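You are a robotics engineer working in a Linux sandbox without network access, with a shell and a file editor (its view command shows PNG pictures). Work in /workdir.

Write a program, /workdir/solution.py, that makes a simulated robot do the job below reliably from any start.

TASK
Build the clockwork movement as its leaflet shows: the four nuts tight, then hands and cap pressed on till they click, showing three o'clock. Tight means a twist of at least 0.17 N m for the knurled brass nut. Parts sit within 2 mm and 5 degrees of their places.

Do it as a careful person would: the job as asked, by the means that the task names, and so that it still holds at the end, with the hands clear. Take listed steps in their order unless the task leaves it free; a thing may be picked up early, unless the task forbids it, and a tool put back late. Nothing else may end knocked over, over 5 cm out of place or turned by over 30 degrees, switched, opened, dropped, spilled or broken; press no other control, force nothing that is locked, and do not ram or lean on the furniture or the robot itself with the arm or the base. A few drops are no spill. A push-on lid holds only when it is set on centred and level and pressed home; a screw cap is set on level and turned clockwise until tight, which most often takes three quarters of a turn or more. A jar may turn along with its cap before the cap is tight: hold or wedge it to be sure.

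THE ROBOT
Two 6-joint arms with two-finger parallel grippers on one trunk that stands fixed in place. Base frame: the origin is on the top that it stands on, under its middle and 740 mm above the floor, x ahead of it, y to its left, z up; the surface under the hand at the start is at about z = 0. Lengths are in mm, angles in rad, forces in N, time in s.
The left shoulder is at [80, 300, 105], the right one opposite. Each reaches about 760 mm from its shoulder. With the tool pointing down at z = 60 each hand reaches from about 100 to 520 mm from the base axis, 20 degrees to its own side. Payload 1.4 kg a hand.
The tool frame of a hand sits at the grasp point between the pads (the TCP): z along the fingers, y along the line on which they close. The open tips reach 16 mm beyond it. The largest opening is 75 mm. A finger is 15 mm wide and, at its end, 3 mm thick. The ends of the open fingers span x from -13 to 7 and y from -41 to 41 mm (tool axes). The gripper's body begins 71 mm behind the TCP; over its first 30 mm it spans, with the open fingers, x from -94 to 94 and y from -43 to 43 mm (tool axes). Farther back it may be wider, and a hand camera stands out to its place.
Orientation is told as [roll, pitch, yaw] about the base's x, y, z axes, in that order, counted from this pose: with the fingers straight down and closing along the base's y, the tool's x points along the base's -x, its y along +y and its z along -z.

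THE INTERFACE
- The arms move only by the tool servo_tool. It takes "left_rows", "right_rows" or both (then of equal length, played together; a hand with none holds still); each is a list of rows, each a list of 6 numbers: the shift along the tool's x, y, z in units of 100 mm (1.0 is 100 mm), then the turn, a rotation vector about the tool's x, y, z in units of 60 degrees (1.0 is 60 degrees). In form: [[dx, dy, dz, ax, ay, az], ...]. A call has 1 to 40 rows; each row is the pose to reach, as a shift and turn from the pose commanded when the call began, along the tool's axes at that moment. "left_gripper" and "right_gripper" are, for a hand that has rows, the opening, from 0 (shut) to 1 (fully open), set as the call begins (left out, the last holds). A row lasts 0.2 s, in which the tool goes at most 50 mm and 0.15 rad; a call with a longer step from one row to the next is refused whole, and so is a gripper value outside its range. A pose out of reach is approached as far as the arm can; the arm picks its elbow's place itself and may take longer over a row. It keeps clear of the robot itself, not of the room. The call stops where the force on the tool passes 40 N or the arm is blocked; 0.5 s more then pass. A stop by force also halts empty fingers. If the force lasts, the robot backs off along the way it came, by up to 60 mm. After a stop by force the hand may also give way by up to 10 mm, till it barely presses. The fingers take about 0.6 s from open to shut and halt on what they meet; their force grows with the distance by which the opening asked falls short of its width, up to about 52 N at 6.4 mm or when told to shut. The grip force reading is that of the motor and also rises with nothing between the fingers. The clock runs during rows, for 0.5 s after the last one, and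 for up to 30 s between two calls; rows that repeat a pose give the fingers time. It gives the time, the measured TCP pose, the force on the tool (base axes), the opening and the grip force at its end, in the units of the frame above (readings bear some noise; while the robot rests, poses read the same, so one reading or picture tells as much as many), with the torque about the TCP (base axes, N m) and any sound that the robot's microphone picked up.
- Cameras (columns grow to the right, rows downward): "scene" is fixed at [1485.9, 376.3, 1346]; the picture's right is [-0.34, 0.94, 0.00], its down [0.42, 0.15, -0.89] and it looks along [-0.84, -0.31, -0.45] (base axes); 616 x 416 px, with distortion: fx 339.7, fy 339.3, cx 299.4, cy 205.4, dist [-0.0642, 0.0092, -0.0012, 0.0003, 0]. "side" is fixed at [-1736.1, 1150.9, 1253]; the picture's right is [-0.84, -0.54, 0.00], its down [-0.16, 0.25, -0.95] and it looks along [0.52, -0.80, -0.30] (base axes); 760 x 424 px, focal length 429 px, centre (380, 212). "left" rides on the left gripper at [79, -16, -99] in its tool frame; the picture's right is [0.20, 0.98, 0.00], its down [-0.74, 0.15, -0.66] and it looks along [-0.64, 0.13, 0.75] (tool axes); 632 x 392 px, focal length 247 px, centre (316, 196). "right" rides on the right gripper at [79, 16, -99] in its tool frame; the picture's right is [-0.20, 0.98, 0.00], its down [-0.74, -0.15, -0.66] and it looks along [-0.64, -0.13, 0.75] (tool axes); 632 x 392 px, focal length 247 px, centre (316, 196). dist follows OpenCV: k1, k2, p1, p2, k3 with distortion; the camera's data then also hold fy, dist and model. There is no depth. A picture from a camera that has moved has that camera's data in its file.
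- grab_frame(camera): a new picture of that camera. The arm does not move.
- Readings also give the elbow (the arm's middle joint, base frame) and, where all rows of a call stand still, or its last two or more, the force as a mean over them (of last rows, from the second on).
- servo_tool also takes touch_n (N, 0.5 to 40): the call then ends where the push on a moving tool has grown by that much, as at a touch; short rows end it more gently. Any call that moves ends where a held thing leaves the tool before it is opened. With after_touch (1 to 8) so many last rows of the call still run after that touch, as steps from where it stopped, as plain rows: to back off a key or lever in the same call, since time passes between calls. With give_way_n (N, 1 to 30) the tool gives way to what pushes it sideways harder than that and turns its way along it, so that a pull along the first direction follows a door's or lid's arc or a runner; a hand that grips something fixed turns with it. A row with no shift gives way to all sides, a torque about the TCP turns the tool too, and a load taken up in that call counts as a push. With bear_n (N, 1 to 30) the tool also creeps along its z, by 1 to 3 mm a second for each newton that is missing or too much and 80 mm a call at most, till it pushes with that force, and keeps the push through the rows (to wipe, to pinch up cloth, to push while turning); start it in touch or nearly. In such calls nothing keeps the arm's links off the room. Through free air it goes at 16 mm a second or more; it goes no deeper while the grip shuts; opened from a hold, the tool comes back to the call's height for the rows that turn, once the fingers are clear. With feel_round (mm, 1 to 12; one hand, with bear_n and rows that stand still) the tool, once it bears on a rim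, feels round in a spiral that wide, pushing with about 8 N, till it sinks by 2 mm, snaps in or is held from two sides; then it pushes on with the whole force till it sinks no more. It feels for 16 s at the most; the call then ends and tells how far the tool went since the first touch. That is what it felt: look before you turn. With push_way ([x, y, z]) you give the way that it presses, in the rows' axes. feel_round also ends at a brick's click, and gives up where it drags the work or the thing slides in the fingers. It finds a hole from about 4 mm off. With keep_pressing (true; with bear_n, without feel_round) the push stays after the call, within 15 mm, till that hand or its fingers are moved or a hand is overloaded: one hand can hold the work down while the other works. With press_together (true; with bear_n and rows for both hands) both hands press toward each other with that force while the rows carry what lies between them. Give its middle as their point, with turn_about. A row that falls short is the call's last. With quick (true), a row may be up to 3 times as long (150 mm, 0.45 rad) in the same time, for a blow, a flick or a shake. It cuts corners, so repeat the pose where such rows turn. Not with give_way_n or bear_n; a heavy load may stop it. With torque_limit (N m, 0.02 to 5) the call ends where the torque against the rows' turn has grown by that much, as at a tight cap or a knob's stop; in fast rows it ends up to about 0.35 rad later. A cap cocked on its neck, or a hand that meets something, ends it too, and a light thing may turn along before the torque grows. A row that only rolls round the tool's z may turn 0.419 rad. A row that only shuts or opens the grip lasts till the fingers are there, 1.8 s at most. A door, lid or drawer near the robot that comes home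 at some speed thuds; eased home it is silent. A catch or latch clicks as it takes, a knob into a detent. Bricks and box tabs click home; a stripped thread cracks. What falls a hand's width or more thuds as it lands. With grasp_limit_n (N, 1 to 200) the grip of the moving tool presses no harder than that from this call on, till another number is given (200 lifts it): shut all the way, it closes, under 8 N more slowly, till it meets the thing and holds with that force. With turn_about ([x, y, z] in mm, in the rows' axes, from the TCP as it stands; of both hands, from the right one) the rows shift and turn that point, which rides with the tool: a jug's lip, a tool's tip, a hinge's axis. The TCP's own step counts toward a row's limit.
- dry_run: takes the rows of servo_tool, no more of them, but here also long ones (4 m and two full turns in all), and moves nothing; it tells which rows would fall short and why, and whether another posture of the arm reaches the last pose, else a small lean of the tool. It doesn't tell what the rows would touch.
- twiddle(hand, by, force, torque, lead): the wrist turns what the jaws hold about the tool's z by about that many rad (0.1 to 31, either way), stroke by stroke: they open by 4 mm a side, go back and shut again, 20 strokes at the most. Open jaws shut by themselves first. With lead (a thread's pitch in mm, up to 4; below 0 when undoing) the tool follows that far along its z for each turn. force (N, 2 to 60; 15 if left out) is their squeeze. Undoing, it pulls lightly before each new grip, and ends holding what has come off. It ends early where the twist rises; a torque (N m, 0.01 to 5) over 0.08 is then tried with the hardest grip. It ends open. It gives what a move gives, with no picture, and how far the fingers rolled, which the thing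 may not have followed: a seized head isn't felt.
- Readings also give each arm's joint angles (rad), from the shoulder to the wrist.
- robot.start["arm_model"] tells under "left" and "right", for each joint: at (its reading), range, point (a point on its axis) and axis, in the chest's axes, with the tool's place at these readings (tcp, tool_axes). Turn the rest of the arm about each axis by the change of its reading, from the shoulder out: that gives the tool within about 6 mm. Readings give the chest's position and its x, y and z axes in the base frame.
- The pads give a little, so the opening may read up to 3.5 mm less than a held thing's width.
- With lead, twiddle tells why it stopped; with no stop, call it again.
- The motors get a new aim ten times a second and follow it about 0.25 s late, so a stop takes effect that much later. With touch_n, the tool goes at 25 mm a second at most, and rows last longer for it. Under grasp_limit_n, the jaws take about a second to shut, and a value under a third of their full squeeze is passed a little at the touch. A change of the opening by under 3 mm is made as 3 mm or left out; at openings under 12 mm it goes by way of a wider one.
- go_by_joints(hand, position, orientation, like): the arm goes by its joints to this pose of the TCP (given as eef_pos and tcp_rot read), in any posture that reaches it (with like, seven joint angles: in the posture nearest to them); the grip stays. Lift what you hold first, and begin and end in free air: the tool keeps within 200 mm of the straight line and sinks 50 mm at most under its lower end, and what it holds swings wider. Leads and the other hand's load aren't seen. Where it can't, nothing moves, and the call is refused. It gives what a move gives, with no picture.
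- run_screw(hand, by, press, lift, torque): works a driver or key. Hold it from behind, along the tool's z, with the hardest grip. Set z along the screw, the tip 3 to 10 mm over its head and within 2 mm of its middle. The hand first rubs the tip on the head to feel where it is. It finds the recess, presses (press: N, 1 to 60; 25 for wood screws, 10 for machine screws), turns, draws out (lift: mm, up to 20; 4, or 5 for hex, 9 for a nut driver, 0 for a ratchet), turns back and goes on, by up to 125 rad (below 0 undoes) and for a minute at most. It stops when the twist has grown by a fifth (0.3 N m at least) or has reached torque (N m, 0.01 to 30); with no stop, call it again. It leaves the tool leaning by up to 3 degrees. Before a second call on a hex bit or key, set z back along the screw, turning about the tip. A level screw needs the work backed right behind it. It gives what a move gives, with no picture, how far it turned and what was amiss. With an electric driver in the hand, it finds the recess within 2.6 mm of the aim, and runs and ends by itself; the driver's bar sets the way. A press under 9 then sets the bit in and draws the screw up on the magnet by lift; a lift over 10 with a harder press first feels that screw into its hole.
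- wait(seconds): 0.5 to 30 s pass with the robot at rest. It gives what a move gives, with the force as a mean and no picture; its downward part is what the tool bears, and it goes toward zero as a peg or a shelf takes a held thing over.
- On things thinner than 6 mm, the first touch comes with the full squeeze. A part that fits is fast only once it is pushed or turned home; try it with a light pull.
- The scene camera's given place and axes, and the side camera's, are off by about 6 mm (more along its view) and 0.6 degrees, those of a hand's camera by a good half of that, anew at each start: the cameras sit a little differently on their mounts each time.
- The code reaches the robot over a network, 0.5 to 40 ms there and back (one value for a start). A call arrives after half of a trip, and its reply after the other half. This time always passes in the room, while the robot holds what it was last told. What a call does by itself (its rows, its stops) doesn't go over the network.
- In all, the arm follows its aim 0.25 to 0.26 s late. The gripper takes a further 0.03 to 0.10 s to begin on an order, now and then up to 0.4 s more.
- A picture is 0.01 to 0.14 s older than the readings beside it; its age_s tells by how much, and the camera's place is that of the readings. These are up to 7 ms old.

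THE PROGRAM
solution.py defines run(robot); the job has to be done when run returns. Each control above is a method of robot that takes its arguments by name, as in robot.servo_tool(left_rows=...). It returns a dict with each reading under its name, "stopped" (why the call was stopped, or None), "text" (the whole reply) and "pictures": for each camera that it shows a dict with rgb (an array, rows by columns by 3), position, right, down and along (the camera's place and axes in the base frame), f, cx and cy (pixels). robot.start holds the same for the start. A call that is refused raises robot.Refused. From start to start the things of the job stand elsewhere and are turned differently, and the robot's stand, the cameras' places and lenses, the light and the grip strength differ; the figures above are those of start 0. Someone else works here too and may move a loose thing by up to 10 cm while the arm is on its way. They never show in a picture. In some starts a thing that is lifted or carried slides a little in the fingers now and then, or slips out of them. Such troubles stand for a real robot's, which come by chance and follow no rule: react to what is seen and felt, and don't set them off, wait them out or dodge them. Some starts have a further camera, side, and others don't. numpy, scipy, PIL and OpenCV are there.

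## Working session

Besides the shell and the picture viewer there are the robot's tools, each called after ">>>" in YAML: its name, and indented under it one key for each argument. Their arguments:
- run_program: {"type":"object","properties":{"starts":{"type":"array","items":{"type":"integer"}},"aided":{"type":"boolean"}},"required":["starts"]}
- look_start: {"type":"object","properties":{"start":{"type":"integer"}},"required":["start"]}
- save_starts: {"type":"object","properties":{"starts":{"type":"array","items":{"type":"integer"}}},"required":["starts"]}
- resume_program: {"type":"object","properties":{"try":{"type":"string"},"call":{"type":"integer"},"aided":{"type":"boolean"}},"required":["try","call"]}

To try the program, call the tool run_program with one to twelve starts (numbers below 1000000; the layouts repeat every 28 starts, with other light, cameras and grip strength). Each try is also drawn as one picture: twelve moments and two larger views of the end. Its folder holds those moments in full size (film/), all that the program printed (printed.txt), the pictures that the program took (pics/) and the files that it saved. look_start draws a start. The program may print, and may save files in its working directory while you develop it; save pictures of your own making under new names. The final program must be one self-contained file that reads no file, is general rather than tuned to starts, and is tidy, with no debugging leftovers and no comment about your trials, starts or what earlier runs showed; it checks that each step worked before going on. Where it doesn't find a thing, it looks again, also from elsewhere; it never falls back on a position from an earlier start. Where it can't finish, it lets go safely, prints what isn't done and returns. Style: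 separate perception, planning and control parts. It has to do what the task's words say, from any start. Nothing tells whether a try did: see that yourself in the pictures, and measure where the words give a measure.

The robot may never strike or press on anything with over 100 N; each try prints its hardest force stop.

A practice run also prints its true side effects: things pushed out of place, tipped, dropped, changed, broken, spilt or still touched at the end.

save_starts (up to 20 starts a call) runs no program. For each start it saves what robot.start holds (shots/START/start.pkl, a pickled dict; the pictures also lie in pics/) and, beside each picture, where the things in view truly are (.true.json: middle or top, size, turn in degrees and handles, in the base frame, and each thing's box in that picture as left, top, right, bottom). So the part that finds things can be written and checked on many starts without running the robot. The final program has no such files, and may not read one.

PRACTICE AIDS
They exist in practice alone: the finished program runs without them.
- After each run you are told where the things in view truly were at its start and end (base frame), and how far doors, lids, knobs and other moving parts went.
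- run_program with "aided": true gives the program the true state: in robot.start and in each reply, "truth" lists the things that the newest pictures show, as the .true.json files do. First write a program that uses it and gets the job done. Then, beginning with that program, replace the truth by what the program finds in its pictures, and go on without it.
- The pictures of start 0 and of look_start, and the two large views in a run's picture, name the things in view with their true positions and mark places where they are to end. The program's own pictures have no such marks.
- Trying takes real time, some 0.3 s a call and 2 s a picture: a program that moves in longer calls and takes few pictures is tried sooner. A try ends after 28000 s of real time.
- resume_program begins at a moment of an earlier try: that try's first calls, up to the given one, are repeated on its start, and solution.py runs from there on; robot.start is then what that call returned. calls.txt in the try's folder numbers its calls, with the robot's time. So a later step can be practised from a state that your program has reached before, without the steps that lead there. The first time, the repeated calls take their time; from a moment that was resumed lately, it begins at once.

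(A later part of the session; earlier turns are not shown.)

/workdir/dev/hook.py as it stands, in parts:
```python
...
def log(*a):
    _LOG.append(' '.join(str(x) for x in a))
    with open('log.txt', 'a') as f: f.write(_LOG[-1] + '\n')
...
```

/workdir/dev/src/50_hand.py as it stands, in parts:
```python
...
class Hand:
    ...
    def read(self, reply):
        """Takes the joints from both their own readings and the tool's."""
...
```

>>> run_program:
  starts: [234,235,236,237,238,239]
  aided: true

```text
start 234: the program ran to its end; ended at 583 s after 347 calls; force stops 0; side effects: none; picture: runs/034_start234/film.png
truly, at the start (base frame, mm): clock back plate middle [293.0, 101.0, 59.0], turned -88.0 degrees; great wheel middle [229.0, 308.0, 37.0], turned -96.0 degrees; minute wheel middle [331.0, 344.0, 37.0], turned -96.0 degrees; small wheel middle [320.0, 251.0, 37.0], turned -96.0 degrees; escape wheel middle [416.0, 333.0, 37.0], turned -96.0 degrees; blue steel anchor middle [405.0, 243.0, 37.0], turned -96.0 degrees; clock front plate middle [358.0, -266.0, 21.0], turned -84.0 degrees; clock dial middle [384.0, -83.0, 6.0], turned -84.0 degrees; knurled brass nut middle [116.0, -63.0, 7.0], turned -55.0 degrees; knurled brass nut middle [164.0, -165.0, 7.0], turned -56.0 degrees; knurled brass nut middle [172.0, -116.0, 7.0], turned -79.0 degrees; knurled brass nut middle [229.0, -265.0, 7.0], turned -87.0 degrees; short hour hand middle [133.0, 6.0, 5.0], turned -101.0 degrees; long minute hand middle [261.0, -19.0, 4.0], turned -98.0 degrees; domed brass cap middle [256.0, -130.0, 6.0], turned -67.0 degrees; plate rest middle [358.0, -266.0, 7.0], turned -84.0 degrees
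truly, at the end (base frame, mm): clock back plate middle [292.0, 99.0, 59.0], turned -86.0 degrees; great wheel middle [244.0, 96.0, 50.0], turned 172.0 degrees; minute wheel middle [292.0, 99.0, 50.0], turned 127.0 degrees; small wheel middle [319.0, 128.0, 50.0], turned -86.0 degrees; escape wheel middle [341.0, 102.0, 50.0], turned -86.0 degrees; blue steel anchor middle [422.0, 91.0, 16.0], turned -21.0 degrees; clock front plate middle [358.0, -266.0, 21.0], turned -84.0 degrees; clock dial middle [384.0, -83.0, 6.0], turned -84.0 degrees; knurled brass nut middle [116.0, -63.0, 7.0], turned -55.0 degrees; knurled brass nut middle [164.0, -165.0, 7.0], turned -56.0 degrees; knurled brass nut middle [172.0, -116.0, 7.0], turned -79.0 degrees; knurled brass nut middle [229.0, -265.0, 7.0], turned -87.0 degrees; short hour hand middle [133.0, 6.0, 5.0], turned -101.0 degrees; long minute hand middle [261.0, -19.0, 4.0], turned -98.0 degrees; domed brass cap middle [256.0, -130.0, 6.0], turned -67.0 degrees; wooden wick bridge middle [260.0, 490.0, 9.0], turned -4.0 degrees
great wheel: dropped on purpose
great wheel: stopped in row 6 (left hand): the held thing left the tool; the commanded pose is now the measured one
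minute wheel: dropped on purpose
small wheel: dropped on purpose
escape wheel: dropped on purpose
anchor: dropped on purpose
anchor: something is in the fingers' way
Impasse the anchor is out of reach

start 235: the program ran to its end; ended at 950 s after 648 calls; force stops 0; side effects: none; picture: runs/034_start235/film.png
truly, at the start (base frame, mm): clock back plate middle [324.0, 102.0, 59.0], turned -83.0 degrees; great wheel middle [236.0, 306.0, 37.0], turned -89.0 degrees; minute wheel middle [332.0, 355.0, 37.0], turned -89.0 degrees; small wheel middle [334.0, 261.0, 37.0], turned -89.0 degrees; escape wheel middle [418.0, 355.0, 37.0], turned -89.0 degrees; blue steel anchor middle [420.0, 265.0, 37.0], turned -89.0 degrees; clock front plate middle [349.0, -272.0, 21.0], turned -96.0 degrees; clock dial middle [382.0, -78.0, 6.0], turned -89.0 degrees; plate rest middle [349.0, -272.0, 7.0], turned -96.0 degrees; peg board middle [321.0, 308.0, 15.0], turned -89.0 degrees; wick pin middle [411.0, 487.0, 66.0], turned -90.0 degrees; wick pin block middle [410.0, 510.0, 20.0], turned 0.0 degrees; wick pin middle [412.0, 535.0, 66.0], turned -90.0 degrees; wooden wick bridge middle [260.0, 490.0, 9.0], turned -4.0 degrees; clockwork leaflet middle [574.0, 95.0, 133.0], turned -90.0 degrees; candle mould foot middle [265.0, 635.0, 13.0], turned -90.0 degrees
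truly, at the end (base frame, mm): clock back plate middle [324.0, 102.0, 59.0], turned -83.0 degrees; great wheel middle [276.0, 96.0, 50.0], turned -143.0 degrees; minute wheel middle [338.0, 219.0, 26.0], turned 66.0 degrees; small wheel middle [349.0, 132.0, 50.0], turned -173.0 degrees; escape wheel middle [372.0, 107.0, 50.0], turned -64.0 degrees; blue steel anchor middle [395.0, 110.0, 50.0], turned -84.0 degrees; clock front plate middle [349.0, -272.0, 21.0], turned -96.0 degrees; clock dial middle [380.0, -78.0, 6.0], turned -89.0 degrees; wooden wick bridge middle [260.0, 490.0, 9.0], turned -4.0 degrees; wick pin middle [411.0, 487.0, 66.0], turned -90.0 degrees; peg board middle [321.0, 308.0, 15.0], turned -89.0 degrees; wick pin middle [412.0, 535.0, 66.0], turned -90.0 degrees; plate rest middle [349.0, -272.0, 7.0], turned -96.0 degrees; wick pin block middle [410.0, 510.0, 20.0], turned 0.0 degrees; candle mould foot middle [265.0, 635.0, 13.0], turned -90.0 degrees
great wheel: dropped on purpose
minute wheel: dropped on purpose
minute wheel: stopped in row 6 (left hand): the held thing left the tool; the commanded pose is now the measured one
Impasse the minute wheel is nowhere to be seen
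small wheel: dropped on purpose
escape wheel: stopped in row 5 (left hand): the held thing left the tool; the commanded pose is now the measured one
escape wheel: it is not where it was
anchor: dropped on purpose

start 236: the program ran to its end; ended at 833 s after 513 calls; force stops 0; side effects: none; picture: runs/034_start236/film.png
truly, at the start (base frame, mm): clock back plate middle [378.0, 61.0, 59.0], turned -92.0 degrees; great wheel middle [217.0, 302.0, 37.0], turned -102.0 degrees; minute wheel middle [322.0, 329.0, 37.0], turned -102.0 degrees; escape wheel middle [406.0, 310.0, 37.0], turned -102.0 degrees; blue steel anchor middle [387.0, 221.0, 37.0], turned -102.0 degrees; clock front plate middle [448.0, -302.0, 21.0], turned -91.0 degrees; clock dial middle [439.0, -116.0, 6.0], turned -85.0 degrees; plate rest middle [448.0, -302.0, 7.0], turned -91.0 degrees; peg board middle [301.0, 285.0, 15.0], turned -102.0 degrees; wick pin middle [461.0, 437.0, 66.0], turned -90.0 degrees; wooden wick bridge middle [310.0, 440.0, 9.0], turned -4.0 degrees; wick pin block middle [460.0, 460.0, 20.0], turned 0.0 degrees; wick pin middle [462.0, 485.0, 66.0], turned -90.0 degrees; candle mould foot middle [315.0, 585.0, 13.0], turned -90.0 degrees; clockwork leaflet middle [624.0, 45.0, 133.0], turned -90.0 degrees; candle mould leaflet middle [624.0, 605.0, 133.0], turned -90.0 degrees
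truly, at the end (base frame, mm): clock back plate middle [378.0, 61.0, 59.0], turned -92.0 degrees; great wheel middle [256.0, 166.0, 23.0], turned 52.0 degrees; minute wheel middle [379.0, 60.0, 50.0], turned 123.0 degrees; small wheel middle [407.0, 87.0, 50.0], turned 178.0 degrees; escape wheel middle [426.0, 59.0, 50.0], turned 105.0 degrees; blue steel anchor middle [516.0, -5.0, 16.0], turned 179.0 degrees; clock front plate middle [448.0, -302.0, 21.0], turned -91.0 degrees; clock dial middle [439.0, -116.0, 6.0], turned -85.0 degrees; short hour hand middle [340.0, -155.0, 5.0], turned -84.0 degrees; wooden wick bridge middle [310.0, 440.0, 9.0], turned -4.0 degrees; peg board middle [300.0, 285.0, 15.0], turned -102.0 degrees; candle mould foot middle [315.0, 585.0, 13.0], turned -90.0 degrees; plate rest middle [448.0, -302.0, 7.0], turned -91.0 degrees; wick pin block middle [460.0, 460.0, 20.0], turned 0.0 degrees
great wheel: dropped on purpose
Impasse the great wheel is nowhere to be seen
minute wheel: dropped on purpose
small wheel: dropped on purpose
escape wheel: dropped on purpose
anchor: dropped on purpose
Impasse the anchor is out of reach

start 237: the program ran to its end; ended at 683 s after 420 calls; force stops 0; side effects: none; picture: runs/034_start237/film.png
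truly, at the start (base frame, mm): clock back plate middle [295.0, 90.0, 59.0], turned -90.0 degrees; great wheel middle [229.0, 290.0, 37.0], turned -82.0 degrees; minute wheel middle [318.0, 351.0, 37.0], turned -82.0 degrees; small wheel middle [332.0, 258.0, 37.0], turned -82.0 degrees; escape wheel middle [404.0, 361.0, 37.0], turned -82.0 degrees; blue steel anchor middle [416.0, 272.0, 37.0], turned -82.0 degrees; clock front plate middle [372.0, -250.0, 21.0], turned -85.0 degrees; clock dial middle [390.0, -79.0, 6.0], turned -79.0 degrees; plate rest middle [372.0, -250.0, 7.0], turned -85.0 degrees; peg board middle [313.0, 302.0, 15.0], turned -82.0 degrees; wick pin middle [411.0, 487.0, 66.0], turned -90.0 degrees; wick pin block middle [410.0, 510.0, 20.0], turned 0.0 degrees; wick pin middle [412.0, 535.0, 66.0], turned -90.0 degrees; wooden wick bridge middle [260.0, 490.0, 9.0], turned -4.0 degrees; clockwork leaflet middle [574.0, 95.0, 133.0], turned -90.0 degrees; candle mould foot middle [265.0, 635.0, 13.0], turned -90.0 degrees
truly, at the end (base frame, mm): clock back plate middle [295.0, 90.0, 59.0], turned -89.0 degrees; great wheel middle [247.0, 90.0, 50.0], turned -150.0 degrees; minute wheel middle [295.0, 90.0, 50.0], turned 55.0 degrees; small wheel middle [323.0, 117.0, 50.0], turned -89.0 degrees; escape wheel middle [388.0, 293.0, 26.0], turned 91.0 degrees; blue steel anchor middle [430.0, 102.0, 16.0], turned -20.0 degrees; clock front plate middle [372.0, -250.0, 21.0], turned -85.0 degrees; clock dial middle [390.0, -79.0, 6.0], turned -79.0 degrees; wooden wick bridge middle [260.0, 490.0, 9.0], turned -4.0 degrees; wick pin middle [411.0, 487.0, 66.0], turned -90.0 degrees; peg board middle [317.0, 306.0, 15.0], turned -81.0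 degrees; wick pin middle [412.0, 535.0, 66.0], turned -90.0 degrees; plate rest middle [372.0, -250.0, 7.0], turned -85.0 degrees; wick pin block middle [410.0, 510.0, 20.0], turned 0.0 degrees; candle mould foot middle [265.0, 635.0, 13.0], turned -90.0 degrees
great wheel: dropped on purpose
minute wheel: dropped on purpose
small wheel: dropped on purpose
escape wheel: dropped on purpose
escape wheel: something is in the fingers' way
escape wheel: the arm cannot get there
escape wheel: the arm cannot get there
escape wheel: the arm cannot get there
escape wheel: the arm cannot get there
escape wheel: the arm cannot get there
escape wheel: the arm cannot get there
escape wheel: the arm cannot get there
escape wheel: the arm cannot get there
escape wheel: the arm cannot get there
escape wheel: the arm cannot get there
escape wheel: the arm cannot get there
escape wheel: the arm cannot get there
escape wheel: the arm cannot get there
escape wheel: the arm cannot get there
escape wheel: the arm cannot get there
escape wheel: the arm cannot get there
escape wheel: the arm cannot get there
escape wheel: the arm cannot get there
escape wheel: the arm cannot get there
escape wheel: the arm cannot get there
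escape wheel: the arm cannot get there
escape wheel: the arm cannot get there
escape wheel: the arm cannot get there
escape wheel: the arm cannot get there
escape wheel: the arm cannot get there
escape wheel: the arm cannot get there
Impasse the escape wheel is still not fitted
anchor: dropped on purpose
Impasse the anchor is nowhere to be seen

start 238: the program ran to its end; ended at 1062 s after 650 calls; force stops 0; side effects: movement escape was dropped, not set down; movement great was dropped, not set down; movement centre was dropped, not set down; picture: runs/034_start238/film.png
truly, at the start (base frame, mm): clock back plate middle [293.0, 112.0, 59.0], turned -85.0 degrees; great wheel middle [231.0, 313.0, 37.0], turned -87.0 degrees; minute wheel middle [325.0, 365.0, 37.0], turned -87.0 degrees; small wheel middle [330.0, 271.0, 37.0], turned -87.0 degrees; escape wheel middle [411.0, 368.0, 37.0], turned -87.0 degrees; blue steel anchor middle [415.0, 279.0, 37.0], turned -87.0 degrees; clock front plate middle [427.0, -256.0, 21.0], turned -111.0 degrees; clock dial middle [383.0, -68.0, 6.0], turned -81.0 degrees; knurled brass nut middle [105.0, -6.0, 7.0], turned -81.0 degrees; knurled brass nut middle [273.0, -207.0, 7.0], turned -110.0 degrees; knurled brass nut middle [113.0, -155.0, 7.0], turned -126.0 degrees; knurled brass nut middle [116.0, -237.0, 7.0], turned -90.0 degrees; short hour hand middle [269.0, -111.0, 5.0], turned -84.0 degrees; long minute hand middle [254.0, -49.0, 4.0], turned -105.0 degrees; domed brass cap middle [181.0, -74.0, 6.0], turned -72.0 degrees; plate rest middle [427.0, -256.0, 7.0], turned -111.0 degrees
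truly, at the end (base frame, mm): clock back plate middle [293.0, 112.0, 59.0], turned -85.0 degrees; great wheel middle [275.0, 153.0, 45.0], turned 55.0 degrees; minute wheel middle [293.0, 229.0, 27.0], turned -161.0 degrees; small wheel middle [321.0, 190.0, 47.0], turned -83.0 degrees; escape wheel middle [311.0, 99.0, 39.0], turned 55.0 degrees; blue steel anchor middle [364.0, 119.0, 50.0], turned -85.0 degrees; clock front plate middle [427.0, -256.0, 21.0], turned -111.0 degrees; clock dial middle [383.0, -68.0, 6.0], turned -81.0 degrees; knurled brass nut middle [105.0, -6.0, 7.0], turned -81.0 degrees; knurled brass nut middle [273.0, -207.0, 7.0], turned -110.0 degrees; knurled brass nut middle [113.0, -155.0, 7.0], turned -126.0 degrees; knurled brass nut middle [116.0, -237.0, 7.0], turned -90.0 degrees; short hour hand middle [269.0, -111.0, 5.0], turned -84.0 degrees; long minute hand middle [254.0, -49.0, 4.0], turned -105.0 degrees; domed brass cap middle [181.0, -74.0, 6.0], turned -72.0 degrees; wick pin middle [411.0, 487.0, 66.0], turned -90.0 degrees
great wheel: dropped on purpose
Impasse the great wheel is out of reach
minute wheel: dropped on purpose
Impasse the minute wheel is nowhere to be seen
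small wheel: dropped on purpose
Impasse the small wheel is nowhere to be seen
escape wheel: dropped on purpose
Impasse the escape wheel is nowhere to be seen
anchor: dropped on purpose
anchor: something is in the fingers' way
anchor: something is in the fingers' way
anchor: it is not where it was
anchor: something is in the fingers' way
anchor: something is in the fingers' way

start 239: the program ran to its end; ended at 1198 s after 838 calls; force stops 0; side effects: none; picture: runs/034_start239/film.png
truly, at the start (base frame, mm): clock back plate middle [332.0, 114.0, 59.0], turned -92.0 degrees; great wheel middle [269.0, 309.0, 37.0], turned -89.0 degrees; minute wheel middle [365.0, 358.0, 37.0], turned -89.0 degrees; small wheel middle [367.0, 264.0, 37.0], turned -89.0 degrees; escape wheel middle [451.0, 357.0, 37.0], turned -89.0 degrees; blue steel anchor middle [452.0, 267.0, 37.0], turned -89.0 degrees; clock front plate middle [456.0, -257.0, 21.0], turned -87.0 degrees; clock dial middle [431.0, -77.0, 6.0], turned -82.0 degrees; peg board middle [354.0, 310.0, 15.0], turned -89.0 degrees; plate rest middle [456.0, -257.0, 7.0], turned -87.0 degrees; wick pin middle [461.0, 487.0, 66.0], turned -90.0 degrees; wooden wick bridge middle [310.0, 490.0, 9.0], turned -4.0 degrees; wick pin block middle [460.0, 510.0, 20.0], turned 0.0 degrees; wick pin middle [462.0, 535.0, 66.0], turned -90.0 degrees; clockwork leaflet middle [624.0, 95.0, 133.0], turned -90.0 degrees; candle mould foot middle [315.0, 635.0, 13.0], turned -90.0 degrees
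truly, at the end (base frame, mm): clock back plate middle [332.0, 114.0, 59.0], turned -92.0 degrees; great wheel middle [283.0, 116.0, 50.0], turned -152.0 degrees; minute wheel middle [332.0, 114.0, 50.0], turned 124.0 degrees; small wheel middle [360.0, 141.0, 50.0], turned 93.0 degrees; escape wheel middle [380.0, 112.0, 50.0], turned -166.0 degrees; blue steel anchor middle [403.0, 112.0, 50.0], turned -93.0 degrees; clock front plate middle [456.0, -257.0, 21.0], turned -87.0 degrees; clock dial middle [431.0, -77.0, 6.0], turned -82.0 degrees; wooden wick bridge middle [310.0, 490.0, 9.0], turned -4.0 degrees; peg board middle [354.0, 311.0, 15.0], turned -89.0 degrees; wick pin middle [461.0, 487.0, 66.0], turned -90.0 degrees; wick pin middle [462.0, 535.0, 66.0], turned -90.0 degrees; wick pin block middle [460.0, 510.0, 20.0], turned 0.0 degrees; candle mould foot middle [315.0, 635.0, 13.0], turned -90.0 degrees; plate rest middle [456.0, -257.0, 7.0], turned -87.0 degrees
great wheel: dropped on purpose
minute wheel: dropped on purpose
small wheel: dropped on purpose
escape wheel: dropped on purpose
anchor: dropped on purpose
anchor: something is in the fingers' way
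anchor: something is in the fingers' way
anchor: something is in the fingers' way
anchor: something is in the fingers' way
anchor: something is in the fingers' way
anchor: something is in the fingers' way
anchor: something is in the fingers' way
anchor: something is in the fingers' way
anchor: something is in the fingers' way
anchor: something is in the fingers' way
anchor: something is in the fingers' way
anchor: something is in the fingers' way
anchor: something is in the fingers' way
anchor: something is in the fingers' way
```

```bash
cd /workdir/dev; cat > drops.sh <<'E'
#!/bin/bash
for d in "$@"; do echo "== $d"; grep -E "^(great|minute|small|escape|anchor|nut|front|dial|hour|cap) |DROPPED|site|true:|Impasse|MISHAP|width|at grip|Trace|Error" /workdir/runs/$d/log.txt | awk '/site/{n++; if($0~/site/){print; next}} {print}' | sed -e 's/  */ /g' | cut -c1-120; done
E
chmod +x drops.sh; python - <<'P'
import glob,re
for f in sorted(glob.glob('/workdir/runs/034*/log.txt')):
    L=open(f).read().split('\n'); print('==',f[14:26])
    for i,l in enumerate(L):
        if l.startswith('MISHAP') and ('left the tool' in l or 'purpose' in l):
            end=next((k for k in range(i+1,len(L)) if re.match(r'(great|minute|small|escape|anchor|Impasse)',L[k])),len(L)-1)
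            tr=[x.strip()[6:] for x in L[i:end] if 'true:' in x][-1:]
            sites=[re.sub(r'\s+',' ',x.split(']',1)[1]) for x in L[i:end] if 'site' in x]
            best=max(sites,key=lambda s: float(s.split()[0])+float(s.split()[1])) if sites else 'flat'
            print(l.split()[1],tr,'|',best,'|',L[end][:100])
P
```

```text
== 034_start234
40 ['greatwh [267, 202, 32, -134, 10]'] |  0.30 0.77 [258. 200. 31.] tilt 10 [0.83, 0.84, 0.81, 0.69] | great wheel left  room 9.0 tilt 0.16 score 15.2 hd 255 [258. 195.   5.]
88 ['greatwh [245, 99, 50, 169, 0]'] | flat | minute wheel left  room 9.0 tilt 0.24 score 15.0 hd 15 [324. 341.  10.]
105 ['minutwh [329, 200, 35, -170, 69]'] |  0.27 0.54 [321. 197. 36.] tilt 69 [0.55, 0.55, 0.6, 0.6] | minute wheel left  room -1.9 tilt -0.56 score -3.8 hd 255 world 38 seat 0 [321. 172.  26.]
170 ['smallwh [323, 141, 50, -87, 0]'] |  0.19 0.64 [314. 140. 50.] tilt 1 [0.66, 0.61, 0.73, 0.74] | small wheel left  room 9.0 tilt -0.08 score 13.6 hd 75 [314. 139.  23.]
237 ['escapwh [359, 128, 50, -86, 0]'] |  0.16 0.56 [351. 126. 49.] tilt 1 [0.57, 0.69, 0.6, 0.0] | escape wheel left  room 8.7 tilt 0.16 score 14.1 hd 270 [350. 126.  22.]
304 ['steelan [421, 93, 16, -18, 90]'] |  0.25 0.61 [407. 91. 4.] tilt 90 [0.63, 0.75, 0.66, 0.66] | anchor left  room -38.8 tilt 1.04 score -41.0 hd 315 world 38 seat 0 [399.  66.   4.]
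== 034_start235
43 ['greatwh [287, 138, 50, -137, 0]'] |  0.26 0.63 [289. 139. 50.] tilt 1 [0.66, 0.62, 0.65, 0.69] | great wheel left  room 9.0 tilt 0.16 score 15.7 hd 0 [289. 140.  23.]
110 ['minutwh [344, 153, 49, -141, 31]'] |  0.24 0.64 [345. 156. 49.] tilt 30 [0.65, 0.75, 0.64, 0.64] | minute wheel left ASIDE room 6.0 tilt -0.24 score 10.5 hd 270 world 17 seat 0 [351. 144.  26.]
150 ['minutwh [336, 216, 26, 73, 113]'] |  0.18 0.28 [338. 214. 28.] tilt 75 [0.44, 0.36, 0.26, 0.28] | Impasse the minute wheel is nowhere to be seen
295 ['smallwh [332, 182, 35, -35, 26]'] |  0.28 0.62 [332. 185. 35.] tilt 26 [0.73, 0.64, 0.59, 0.67] | small wheel left ASIDE room 5.4 tilt -0.16 score 9.7 hd 180 world 17 seat 0 [339. 195.  11.]
408 ['escapwh [405, 306, 26, -75, 68] steelan [420, 263, 37, -77, 0]'] |  0.20 0.44 [403. 309. 26.] tilt 68 [0.0, 0.47, 0.52, 0.45] | escape wheel left ASIDE room -6.6 tilt -0.40 score -7.8 hd 180 world 47 seat 0 [420. 327.  16.]
592 ['steelan [419, 186, 26, -73, 17]'] |  0.18 0.59 [429. 192. 25.] tilt 16 [0.65, 0.67, 0.58, 0.65] | anchor left  room 4.2 tilt 0.16 score 9.1 hd 330 [430. 199.  -1.]
== 034_start236
47 ['greatwh [256, 166, 23, 52, 131]'] |  0.23 0.19 [242. 191. 27.] tilt 171 [0.0, 0.26, 0.32, 0.14] | Impasse the great wheel is nowhere to be seen
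189 ['minutwh [360, 271, 35, -126, 37]'] |  0.31 0.67 [366. 271. 35.] tilt 37 [0.77, 0.75, 0.73, 0.62] | minute wheel left ASIDE room 5.9 tilt -0.32 score 9.2 hd 270 world 19 seat 0 [375. 258.  13.]
279 ['smallwh [388, 167, 26, -156, 35]'] |  0.32 0.63 [394. 167. 24.] tilt 35 [0.76, 0.65, 0.73, 0.55] | small wheel left ASIDE room 5.0 tilt -0.32 score 7.9 hd 45 world 17 seat 0 [391. 152.   2.]
372 ['escapwh [465, 224, 16, -112, 68]'] |  0.26 0.44 [471. 226. 14.] tilt 69 [0.55, 0.39, 0.51, 0.63] | escape wheel left ASIDE room -14.2 tilt 1.28 score -17.5 hd 330 world 4 seat 69 [446. 229.   4.]
496 ['steelan [516, -5, 16, 179, 90]'] |  0.34 0.40 [514. -9. 28.] tilt 132 [0.37, 0.49] | Impasse the anchor is out of reach
== 034_start237
39 ['greatwh [262, 136, 50, -142, 0]'] |  0.26 0.62 [276. 127. 49.] tilt 0 [0.65, 0.6, 0.68, 0.64] | great wheel left  room 9.0 tilt 0.24 score 15.2 hd 15 [276. 127.  22.]
106 ['minutwh [321, 130, 48, -177, 37]'] |  0.22 0.51 [334. 119. 48.] tilt 36 [0.58, 0.55, 0.54, 0.44] | minute wheel left  room 4.6 tilt 0.80 score 3.8 hd 195 world 12 seat 0 [320. 112.  27.]
172 ['smallwh [339, 213, 27, -80, 0]'] | flat | small wheel left  room 9.0 tilt 0.24 score 14.4 hd 300 [354. 202.   0.]
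223 ['pegbo [314, 305, 15, -81, 0]'] |  0.19 0.46 [401. 271. 32.] tilt 61 [0.0, 0.51, 0.61] | escape wheel left ASIDE room -15.4 tilt 1.04 score -17.3 hd 285 world 2 seat 0 [378. 274.  19.]
315 ['steelan [430, 102, 16, -20, 90]'] | flat | Impasse the anchor is nowhere to be seen
== 034_start238
40 ['greatwh [275, 153, 45, 55, 128]'] |  0.20 0.51 [274. 158. 45.] tilt 127 [0.49, 0.6, 0.58, 0.85] | Impasse the great wheel is out of reach
82 ['minutwh [291, 229, 27, -158, 114]'] |  0.17 0.34 [288. 232. 22.] tilt 52 [0.66, 0.32, 0.26, 0.44] | Impasse the minute wheel is nowhere to be seen
224 ['smallwh [321, 190, 47, -83, 0]'] |  0.18 0.35 [288. 235. 26.] tilt 67 [0.0, 0.35, 0.42, 0.38] | Impasse the small wheel is nowhere to be seen
369 ['escapwh [311, 99, 39, 55, 68]'] |  0.18 0.39 [328. 211. 41.] tilt 152 [0.0, 0.46, 0.43, 0.53] | Impasse the escape wheel is nowhere to be seen
511 ['steelan [427, 214, 21, 30, 79]'] |  0.28 0.52 [420. 223. 9.] tilt 78 [0.54, 0.6, 0.54, 0.53] | anchor left ASIDE room 4.2 tilt -0.72 score 4.2 hd 165 world 38 seat 0 [432. 199.   4.]
== 034_start239
36 ['greatwh [300, 157, 50, -135, 0]'] |  0.27 0.69 [301. 163. 50.] tilt 0 [0.69, 0.71, 0.72, 0.76] | great wheel left  room 9.0 tilt 0.16 score 15.4 hd 120 [301. 162.  23.]
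109 ['minutwh [362, 169, 49, -153, 50]'] |  0.20 0.56 [363. 176. 48.] tilt 50 [0.56, 0.65, 0.6, 0.52] | minute wheel left ASIDE room 6.2 tilt 0.40 score 8.8 hd 75 world 27 seat 0 [365. 155.  31.]
201 ['smallwh [359, 157, 50, -24, 0]'] |  0.20 0.64 [361. 164. 49.] tilt 2 [0.66, 0.65, 0.72, 0.71] | small wheel left  room 9.0 tilt 0.16 score 14.5 hd 210 [360. 165.  22.]
269 ['escapwh [400, 129, 50, -91, 0]'] |  0.15 0.56 [402. 138. 49.] tilt 2 [0.57, 0.65, 0.62, 0.42] | escape wheel left  room 5.7 tilt 0.16 score 12.3 hd 315 [403. 139.  22.]
337 ['escapwh [380, 112, 50, -166, 0] steelan [466, 142, 16, -26, 90]'] |  0.31 0.59 [472. 151. 4.] tilt 90 [0.61, 0.6, 0.61, 0.7] | anchor left ASIDE room -12.2 tilt -1.12 score -15.4 hd 195 world 27 seat 90 [461. 126.   4.]
```

```bash
cd /workdir/dev; cat mk.sh; wc -l src/*; ls; ls /workdir
```

```text
#!/bin/bash
# usage: mk.sh [extra files]  -> builds solution.py ; with no extras: the final build (debug lines stripped)
cd /workdir/dev; python - "$@" <<'P'
import sys,glob
def rd(f):
    lines=open(f).read().strip('\n').split('\n')
    if len(sys.argv)==1: lines=[l for l in lines if not l.rstrip().endswith('#D')]
    return '\n'.join(lines)
parts=[rd(f) for f in sorted(glob.glob('src/*.py'))+sys.argv[1:]]
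open('/workdir/solution.py','w').write('\n\n\n'.join(parts)+'\n')
P
    92 src/00_head.py
   142 src/10_shape.py
   201 src/15_parts.py
   226 src/20_fit.py
    83 src/30_arm.py
   158 src/35_world.py
   238 src/40_scene.py
   100 src/42_fallen.py
   381 src/45_plan.py
   220 src/50_hand.py
   496 src/60_job.py
  2337 total
armerr.py
cams4.pkl
cams4.py
cams4_raw.pkl
drops.sh
dry.py
fing0.py
fing1.py
fing2.py
fixframe.py
g1.py
g2.py
g3.py
geom_bp.py
hook.py
kin.py
leaf.py
leaflet.png
lg.sh
lib0.py
lib1.py
mk.sh
mont.py
ortho.py
parfit.py
pl.py
plan_survey.py
sec.sh
sfm.py
sfm4.pkl
showlog.py
src
src_old1
src_old2
src_old3
src_old4
src_old5
sum.sh
t1.py
t10.py
t11.py
t12.py
t13.py
t14.py
t15.py
t16.py
t17.py
t18.py
t19.py
t2.py
t20.py
t21.py
t22.py
t23.py
t24.py
t25.py
t26.py
t3.py
t30.py
t31.py
t32.py
t33.py
t34.py
t35.py
t4.py
t5.py
t6.py
t7.py
t8.py
t9.py
use.py
x1.py
x2.py
x3.py
x4.py
x5.py
x6.py
x7.py
x_job.py
x_survey.py
dev
pics
runs
shots
solution.py
start0
```

```bash
cd /workdir/dev; cat src/00_head* src/15_parts* src/30_arm*
```

```text
"""Builds the clockwork movement with two soft arms and their hand cameras.

Perception fits edge models of the parts to the hand cameras' pictures and, from the
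same fits, learns how far each arm truly is from its readings. Planning picks grips
and paths that the arms can reach. Control moves in closed loop and seats each part
by feel. Lengths are in mm, angles in rad, forces in N; poses are 4 x 4 matrices.
"""
from collections import Counter
from contextlib import suppress
from dataclasses import dataclass, field, replace
from functools import lru_cache
from itertools import islice

import cv2
import numpy as np
from scipy.spatial import ConvexHull
from scipy.spatial.transform import Rotation

# =============================================================================
# Geometry
# =============================================================================

X, Y, Z = np.eye(3)
TOOL_DOWN = np.diag([-1.0, 1.0, -1.0])


def unit(v):
    return v / np.maximum(np.linalg.norm(v, axis=-1, keepdims=True), 1e-12)


def skew(v):
    return np.array([[0, -v[2], v[1]], [v[2], 0, -v[0]], [-v[1], v[0], 0]])


def turn(rotvec):
    angle = np.linalg.norm(rotvec)
    k = skew(rotvec / max(angle, 1e-12))
    return np.eye(3) + np.sin(angle) * k + (1 - np.cos(angle)) * k @ k


def rotvec(matrix):
    return cv2.Rodrigues(np.ascontiguousarray(matrix))[0].ravel()


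def wrap(angle, period=2 * np.pi):
    return (angle + period / 2) % period - period / 2


def pose(position=(0, 0, 0), rotation=np.eye(3)):
    result = np.eye(4)
    result[:3, :3], result[:3, 3] = rotation, position
    return result


def flat(x, y, z, yaw=0.0):
    return pose((x, y, z), turn(Z * yaw))


def inverse(frame):
    return pose(-frame[:3, :3].T @ frame[:3, 3], frame[:3, :3].T)


def carry(frame, points):
    return np.asarray(points, float) @ frame[:3, :3].T + frame[:3, 3]


def nudged(frame, twist):
    """The pose shifted by twist[:3] and turned about its own origin by twist[3:]."""
    return pose(frame[:3, 3] + twist[:3], turn(twist[3:]) @ frame[:3, :3])


def shifted(frame, shift):
    return pose(frame[:3, 3] + shift, frame[:3, :3])


def twist_between(start, end):
    return np.r_[end[:3, 3] - start[:3, 3], rotvec(end[:3, :3] @ start[:3, :3].T)]


def yaw_of(frame):
    return np.arctan2(frame[1, 0] - frame[0, 1], frame[0, 0] + frame[1, 1])


def tilt_of(frame):
    return np.arccos(np.clip(frame[..., 2, 2], -1, 1))


def spread(shift, angle):
    """Covariance of a twist from its standard deviations (one or three of each)."""
    return np.diag(np.r_[np.broadcast_to(shift, 3), np.broadcast_to(angle, 3)] ** 2)


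# The kit. Each part's frame lies under its middle hole as it is to be fitted:
# x toward XII, z up. Heights of places are counted from the table.

PLATE_TOP, PIN_TOP, ARBOR_TOP = 21.0, 74.0, 118.0
PILLAR_TOP, STUD_TOP, FRAME_THICKNESS = 76.3, 93.0, 3.0
PINS = {"great wheel": (-48.8, 0), "minute wheel": (0, 0), "small wheel": (27.7, 27.25),
        "escape wheel": (48, 0), "anchor": (82, 0)}
STUDS = rectangle(80, 52)
TUBE_RADIUS, TUBE_LENGTH = 6.3, 54.0


def back_plate_shape():
    shape = Shape(5.0)
    shape.outline(rectangle(108, 78), foot=0.5)
    shape.outline(rectangle(107, 76.6), top=17.5)
    shape.outline(rectangle(96, 65), top=PLATE_TOP)
    shape.block((108, 78), 0, 16.5)
    shape.block((96, 65), 10, PLATE_TOP)
    shape.step = 3.5
    for at in PINS.values():
        top = ARBOR_TOP if at == (0, 0) else PIN_TOP
        shape.rod([(PLATE_TOP + 1, 2.4), (top - 4, 2.4), (top - 1, 1.5)], at)
    for at in STUDS:
        shape.rod([(PLATE_TOP, 7.8), (39.6, 4.1), (48.3, 6.9), (60.9, 4.2), (PILLAR_TOP, 8)], at)
        shape.circle(7.8, PLATE_TOP, -Z, at)
        shape.circle(8, PILLAR_TOP, Z, at)
        shape.cylinder(2.6, PILLAR_TOP, STUD_TOP, at)
    return shape


def tube_shape(bare_from, bare_to):
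    """The steel tube of a wheel or the anchor, covered between these heights."""
    shape = Shape(2.0)
    shape.rod([(0, TUBE_RADIUS), (bare_to, TUBE_RADIUS)])
    shape.rod([(bare_from, TUBE_RADIUS), (TUBE_LENGTH - 0.5, TUBE_RADIUS)])
    shape.circle(TUBE_RADIUS, 0, -Z)
    shape.circle(TUBE_RADIUS - 0.2, TUBE_LENGTH)
    shape.circle(2.45, TUBE_LENGTH, hole=True)
    shape.drum(TUBE_RADIUS, 0, TUBE_LENGTH)
    return shape


def wheel_shape(spokes, inner, outer, top, barrel=0.0):
    shape = tube_shape(top + 4, max(top - 16, 2))
    collar, half_spoke = 9.5, 2.1
    shape.circle(collar, top + 0.9)
    shape.drum(collar, top - 3, top + 1)
    shape.drum(barrel, 0, top - 4)
    shape.ring(inner, outer, top - 3, top)
    shape.step = 3.0
    shape.circle(outer, top)
    for first in np.arange(spokes) * 2 * np.pi / spokes - np.pi / 2:
        def arc(radius, count):
            inset = np.arcsin(half_spoke / radius)
            return polar(radius, first + np.linspace(inset, 2 * np.pi / spokes - inset, count))
        window = [arc(collar, 2)[0], *arc(inner, 8), arc(collar, 2)[1]]
        for a, b in zip(window, window[1:]):
            shape.line((*a, top), (*b, top), Z, Z)
        shape.bar(polar(8, first), polar(inner, first), 2 * half_spoke, top - 3, top)
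    return shape


def anchor_shape():
    foot, top = 32.5, 36.9
    shape = tube_shape(top, foot)
    arm = [(2, 6.9), (-9.1, 28), (-23.6, 25.6), (-29.6, 21.2), (-12.7, 22.7), (-3.6, 5.5)]
    for side in (1, -1):
        shape.outline([(x, side * y) for x, y in arm][::side], top, foot)
        shape.bar((-0.5, side * 5), (-10.5, side * 25.3), 4.8, foot, top)
        shape.bar((-10.5, side * 25.3), (-26, side * 23), 4, foot, top)
    return shape


def front_plate_shape():
    shape, top = Shape(4.5), FRAME_THICKNESS
    for side in (1, -1):
        shape.outline(rectangle(89, 8, (0, side * 52)), top, 0)
        shape.block((89, 8), 0, top, (0, side * 52))
        shape.block((7, 44), 0, top, (side * 80, 0))
        for z, face in ((top, Z), (0, -Z)):
            shape.line((side * 87, -44, z), (side * 87, 44, z), X * side, face)
            for half in (1, -1):
                shape.line((side * 73, half * 5, z), (side * 73, half * 44, z), -X * side, face)
                shape.line((side * 6, half * 9, z), (side * 6, half * 44, z), X * side, face)
                shape.line((side * 9, half * 5, z), (side * 73, half * 5, z), Y * half, face)
        shape.rod([(top, 2), (10, 2)], (0, side * 52))
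    shape.block((73, 5), 0, top)
    shape.block((6, 44), 0, top)
    for at in STUDS:
        shape.circle(3.3, top, Z, at, hole=True)
    shape.step = 2.5
    shape.cylinder(10.2, top, 13.8, bore=2.55)
    return shape


def dial_shape():
    inner, outer, foot, top = 41.6, 62.0, 8.5, 11.0
    shape = Shape(5.0)
    shape.circle(outer, top)
    shape.circle(outer, foot, -Z)
    shape.circle(inner, top, hole=True)
    shape.ring(inner, outer, foot, top, pieces=20)
    shape.step = 1.2
    for side in (1, -1):
        shape.line((62.5, side * 7.4, 10.6), (71, side * 0.8, 10.6), Z, Z)
        shape.drum(5.4, 0, foot, (0, side * 52))
        shape.drum(3.5, 0, foot, (side * 52, 0))
    return shape


def hand_shape(hub, neck, widest, half_width, length):
    shape, level = Shape(1.5), 2.0
    shape.cylinder(hub, 0, 8, bore=2.25)
    side = [(hub, 1.6), (neck, 1.7), (widest, half_width), (length, 0.2)]
    for a, b in zip(side, side[1:]):
        for sign in (1, -1):
            shape.line((a[0], sign * a[1], level), (b[0], sign * b[1], level), Z, Z)
    shape.bar((0, 0), (length - 3, 0), 3.2, level - 1, level)
    shape.bar((widest - 2, 0), (widest + 4, 0), 1.4 * half_width, level - 1, level)
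    return shape


def nut_shape():
    shape = Shape(1.5)
    shape.cylinder(12.1, 3.2, 13, bore=2.9)
    return shape


def cap_shape():
    shape = Shape(1.2)
    shape.rod([(0, 6.75), (8.8, 6.75), (10.1, 6.45)])
    shape.circle(6.75, 0, -Z)
    shape.circle(6.45, 10.1)
    return shape


@dataclass(eq=False)
class Kind:
    name: str
    shape: Shape
    colour: str
    face: float          # height of the face by which it is found
    rest: float          # height at which it waits
    symmetry: int        # like positions in a turn; 0 for a round part

    def __post_init__(self):
        self.skin = self.shape.edges[::max(1, len(self.shape.edges) // 70), :3]
        self.radius = np.linalg.norm(self.shape.edges[:, :2], axis=1).max()
        self.height = max(self.shape.drums[:, 4].max(), self.shape.edges[:, 2].max())
        self.bulk = np.hypot(self.radius, self.height)
        balls = np.r_[self.shape.rods[:, :4], self.shape.edges[:, :4] * [1, 1, 1, 0]]
        self.balls = balls[np.unique(np.rint(balls / 3.5), axis=0, return_index=True)[1]]


BACK_PLATE = Kind("back plate", back_plate_shape(), "brass", PLATE_TOP, 0, 1)
WHEELS = [Kind("great wheel", wheel_shape(6, 35, 40.2, 15, barrel=19), "brass", 15, 10, 6),
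          Kind("minute wheel", wheel_shape(5, 25, 30.2, 22), "brass", 22, 10, 5),
          Kind("small wheel", wheel_shape(4, 20, 25.2, 29), "brass", 29, 10, 4),
          Kind("escape wheel", wheel_shape(3, 14, 17.6, 36), "brass", 36, 10, 3)]
ANCHOR = Kind("anchor", anchor_shape(), "blue", 36.9, 10, 1)
FRONT_PLATE = Kind("front plate", front_plate_shape(), "brass", FRAME_THICKNESS, 14, 2)
DIAL = Kind("dial", dial_shape(), "white", 11, 0, 1)
NUT = Kind("nut", nut_shape(), "brass", 13, 0, 0)
HOUR_HAND = Kind("hour hand", hand_shape(7.8, 26, 30, 5.8, 41.3), "blue", 2, 0, 1)
MINUTE_HAND = Kind("minute hand", hand_shape(6.8, 43.5, 47, 3.1, 58.5), "blue", 2, 0, 1)
CAP = Kind("cap", cap_shape(), "brass", 10, 0, 0)
TRAIN, SMALL_PARTS = [*WHEELS, ANCHOR], [MINUTE_HAND, HOUR_HAND, NUT, NUT, NUT, NUT, CAP]
KIT = [BACK_PLATE, FRONT_PLATE, DIAL, *TRAIN, *SMALL_PARTS]
LOOKALIKES = {HOUR_HAND: MINUTE_HAND, MINUTE_HAND: HOUR_HAND, CAP: NUT, NUT: CAP}

# The gripper in its tool frame. A finger's sections, from the tip: z, x of the side
# toward the camera, x of the far side, and y of its two faces from half the opening.
FINGER = [(14.3, 6.2, -5.6, 0.0, 2.5), (-12.5, 6.2, -29.0, 0.6, 7.3), (-48.0, 6.2, -61.0, 3.0, 22.1)]
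FULL_OPENING, TIP = 75.0, 15.5


def finger_corners(opening, side):
    """Per section: the inner and outer corner toward the camera, then the far ones."""
    return np.array([[(x, side * (opening / 2 + y), z)
                      for x, y in ((near, inner), (near, outer), (far, inner + 3), (far, inner))]
                     for z, near, far, inner, outer in FINGER])


def open_fingers_shape(opening):
    shape = Shape(2.0)
    for side in (1, -1):
        tip, knee, root = finger_corners(opening, side)
        for a, b in ((tip[0], tip[1]), (tip[0], tip[3]), (tip[1], knee[1]), (tip[3], knee[3]),
                     (knee[1], root[1]), (knee[3], (knee[3] + root[3]) / 2)):
            shape.line(a, b, X, X)
    return shape


def gripper_hulls(opening):
    """Convex pieces of the gripper that its own camera sees."""
    hulls = [np.array([(x, y, z) for x in (-40, 14) for z in (-56, -95)
                       for y in np.array([-1, 1]) * max(opening / 2 + 26, 33)])]
    for side in (1, -1):
        tip, knee, root = finger_corners(opening, side)
        hulls += [np.r_[tip, knee], np.r_[knee, root], np.r_[root, root + (0, side * 3, -14)]]
    return hulls
# =============================================================================
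# The arms' linkage
# =============================================================================

class Linkage:
    """An arm as the robot's own model gives it. Works on many postures at once."""

    TURNING = [0, 1, 3, 4, 5, 6]
    MASSES = np.array([1.3, 0.9, 0.46, 0.35, 0.7])
    STRAIGHT_ELBOW = 0.42    # near it, the elbow's travel adds little reach and counts less
    WORTH = np.array([1, 1, 1 / 3, 1, 1, 1])

    def __init__(self, start, side):
        model, chest = start["arm_model"][side], np.array(start["chest position"])
        self.at = np.array(model["at"])[self.TURNING]
        self.low, self.high = np.array(model["range"])[self.TURNING].T
        self.low[2] = max(self.low[2], self.STRAIGHT_ELBOW)
        self.points = np.array(model["point"])[self.TURNING] + chest
        self.axes = unit(np.array(model["axis"])[self.TURNING])
        axes = Rotation.from_matrix(np.transpose(model["tool_axes"])).as_matrix()
        self.tool = pose(np.array(model["tcp"]) + chest, axes)
        self.base = self.points[0, :2]

    def chain(self, joints):
        """The tool's pose, and a point on and the direction of each joint's axis."""
        angles = (np.asarray(joints) - self.at)[..., None, None]
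        frame = np.broadcast_to(np.eye(4), angles.shape[:-3] + (4, 4))
        points, axes = [], []
        for k, (point, axis) in enumerate(zip(self.points, self.axes)):
            points.append(frame[..., :3, :3] @ point + frame[..., :3, 3])
            axes.append(frame[..., :3, :3] @ axis)
            cross, angle = skew(axis), angles[..., k, :, :]
            change = np.sin(angle) * cross + (1 - np.cos(angle)) * (cross @ cross)
            step = np.zeros(frame.shape)
            step[..., :3, :3], step[..., :3, 3] = change, -change @ point
            frame = frame + frame @ step
        return frame @ self.tool, np.stack(points, -2), np.stack(axes, -2)

    def tool_at(self, joints):
        return self.chain(joints)[0]

    def motion(self, joints):
        """The tool's pose and its twist per unit of each joint (in columns)."""
        tool, points, axes = self.chain(joints)
        swing = np.cross(axes, tool[..., None, :3, 3] - points)
        return tool, np.swapaxes(np.concatenate([swing, axes], -1), -1, -2)

    def solve(self, targets, seed=None, bias=0.0):
        """Joints for these tool poses and how far, biased or not, they are inside their ranges."""
        targets = np.asarray(targets)
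        joints = np.array(np.broadcast_to(self.guess(targets) if seed is None else seed,
                                          targets.shape[:-2] + (6,)))
        scale = np.array([300.0] * 3 + [1.0] * 3)
        for _ in range(25):
            tool, motion = self.motion(joints)
            twist = np.cross(tool[..., :3, :3], targets[..., :3, :3], axis=-2).sum(-1) / 2
            error = np.concatenate([targets[..., :3, 3] - tool[..., :3, 3], twist], -1) / scale
            if np.abs(error).max() < 1e-6:
                break
            motion = motion / scale[:, None]
            back = np.swapaxes(motion, -1, -2)
            step = np.linalg.solve(back @ motion + 1e-4 * np.eye(6), back @ error[..., None])[..., 0]
            joints += step * np.minimum(1, 0.4 / (np.abs(step).max(-1, keepdims=True) + 1e-12))
        margin = np.minimum((joints - self.low + np.minimum(bias, 0)) * self.WORTH,
                            self.high - joints - np.maximum(bias, 0)).min(-1)
        return joints, np.where(np.abs(error).max(-1) < 1e-3, margin, -1.0)

    def guess(self, targets):
        offset = targets[..., :2, 3] - self.base
        bearing = np.arctan2(offset[..., 1], offset[..., 0])
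        heading = np.arctan2(-targets[..., 0, 1], targets[..., 1, 1])
        joints = np.zeros(targets.shape[:-2] + (6,)) + (0, 0.3, 1.5, 1.1, np.pi / 2, 0)
        joints[..., 0] = bearing * self.axes[0, 2]
        joints[..., 5] = wrap(heading - bearing) * np.sign(self.axes[5, 2])
        return joints

    def loads(self, joints):
        """Rough torques (N m) of the arm's own weight on its joints."""
        tool, points, axes = self.chain(joints)
        middles = np.r_[(points[1:4] + points[2:5]) / 2, [points[5], carry(tool, (8, 0, -90))]]
        weights = -9.81e-3 * self.MASSES[:, None] * Z
        return np.array([0] + [np.cross(middles[k - 1:] - points[k], weights[k - 1:]).sum(0) @ axes[k]
                               for k in range(1, 6)])
```

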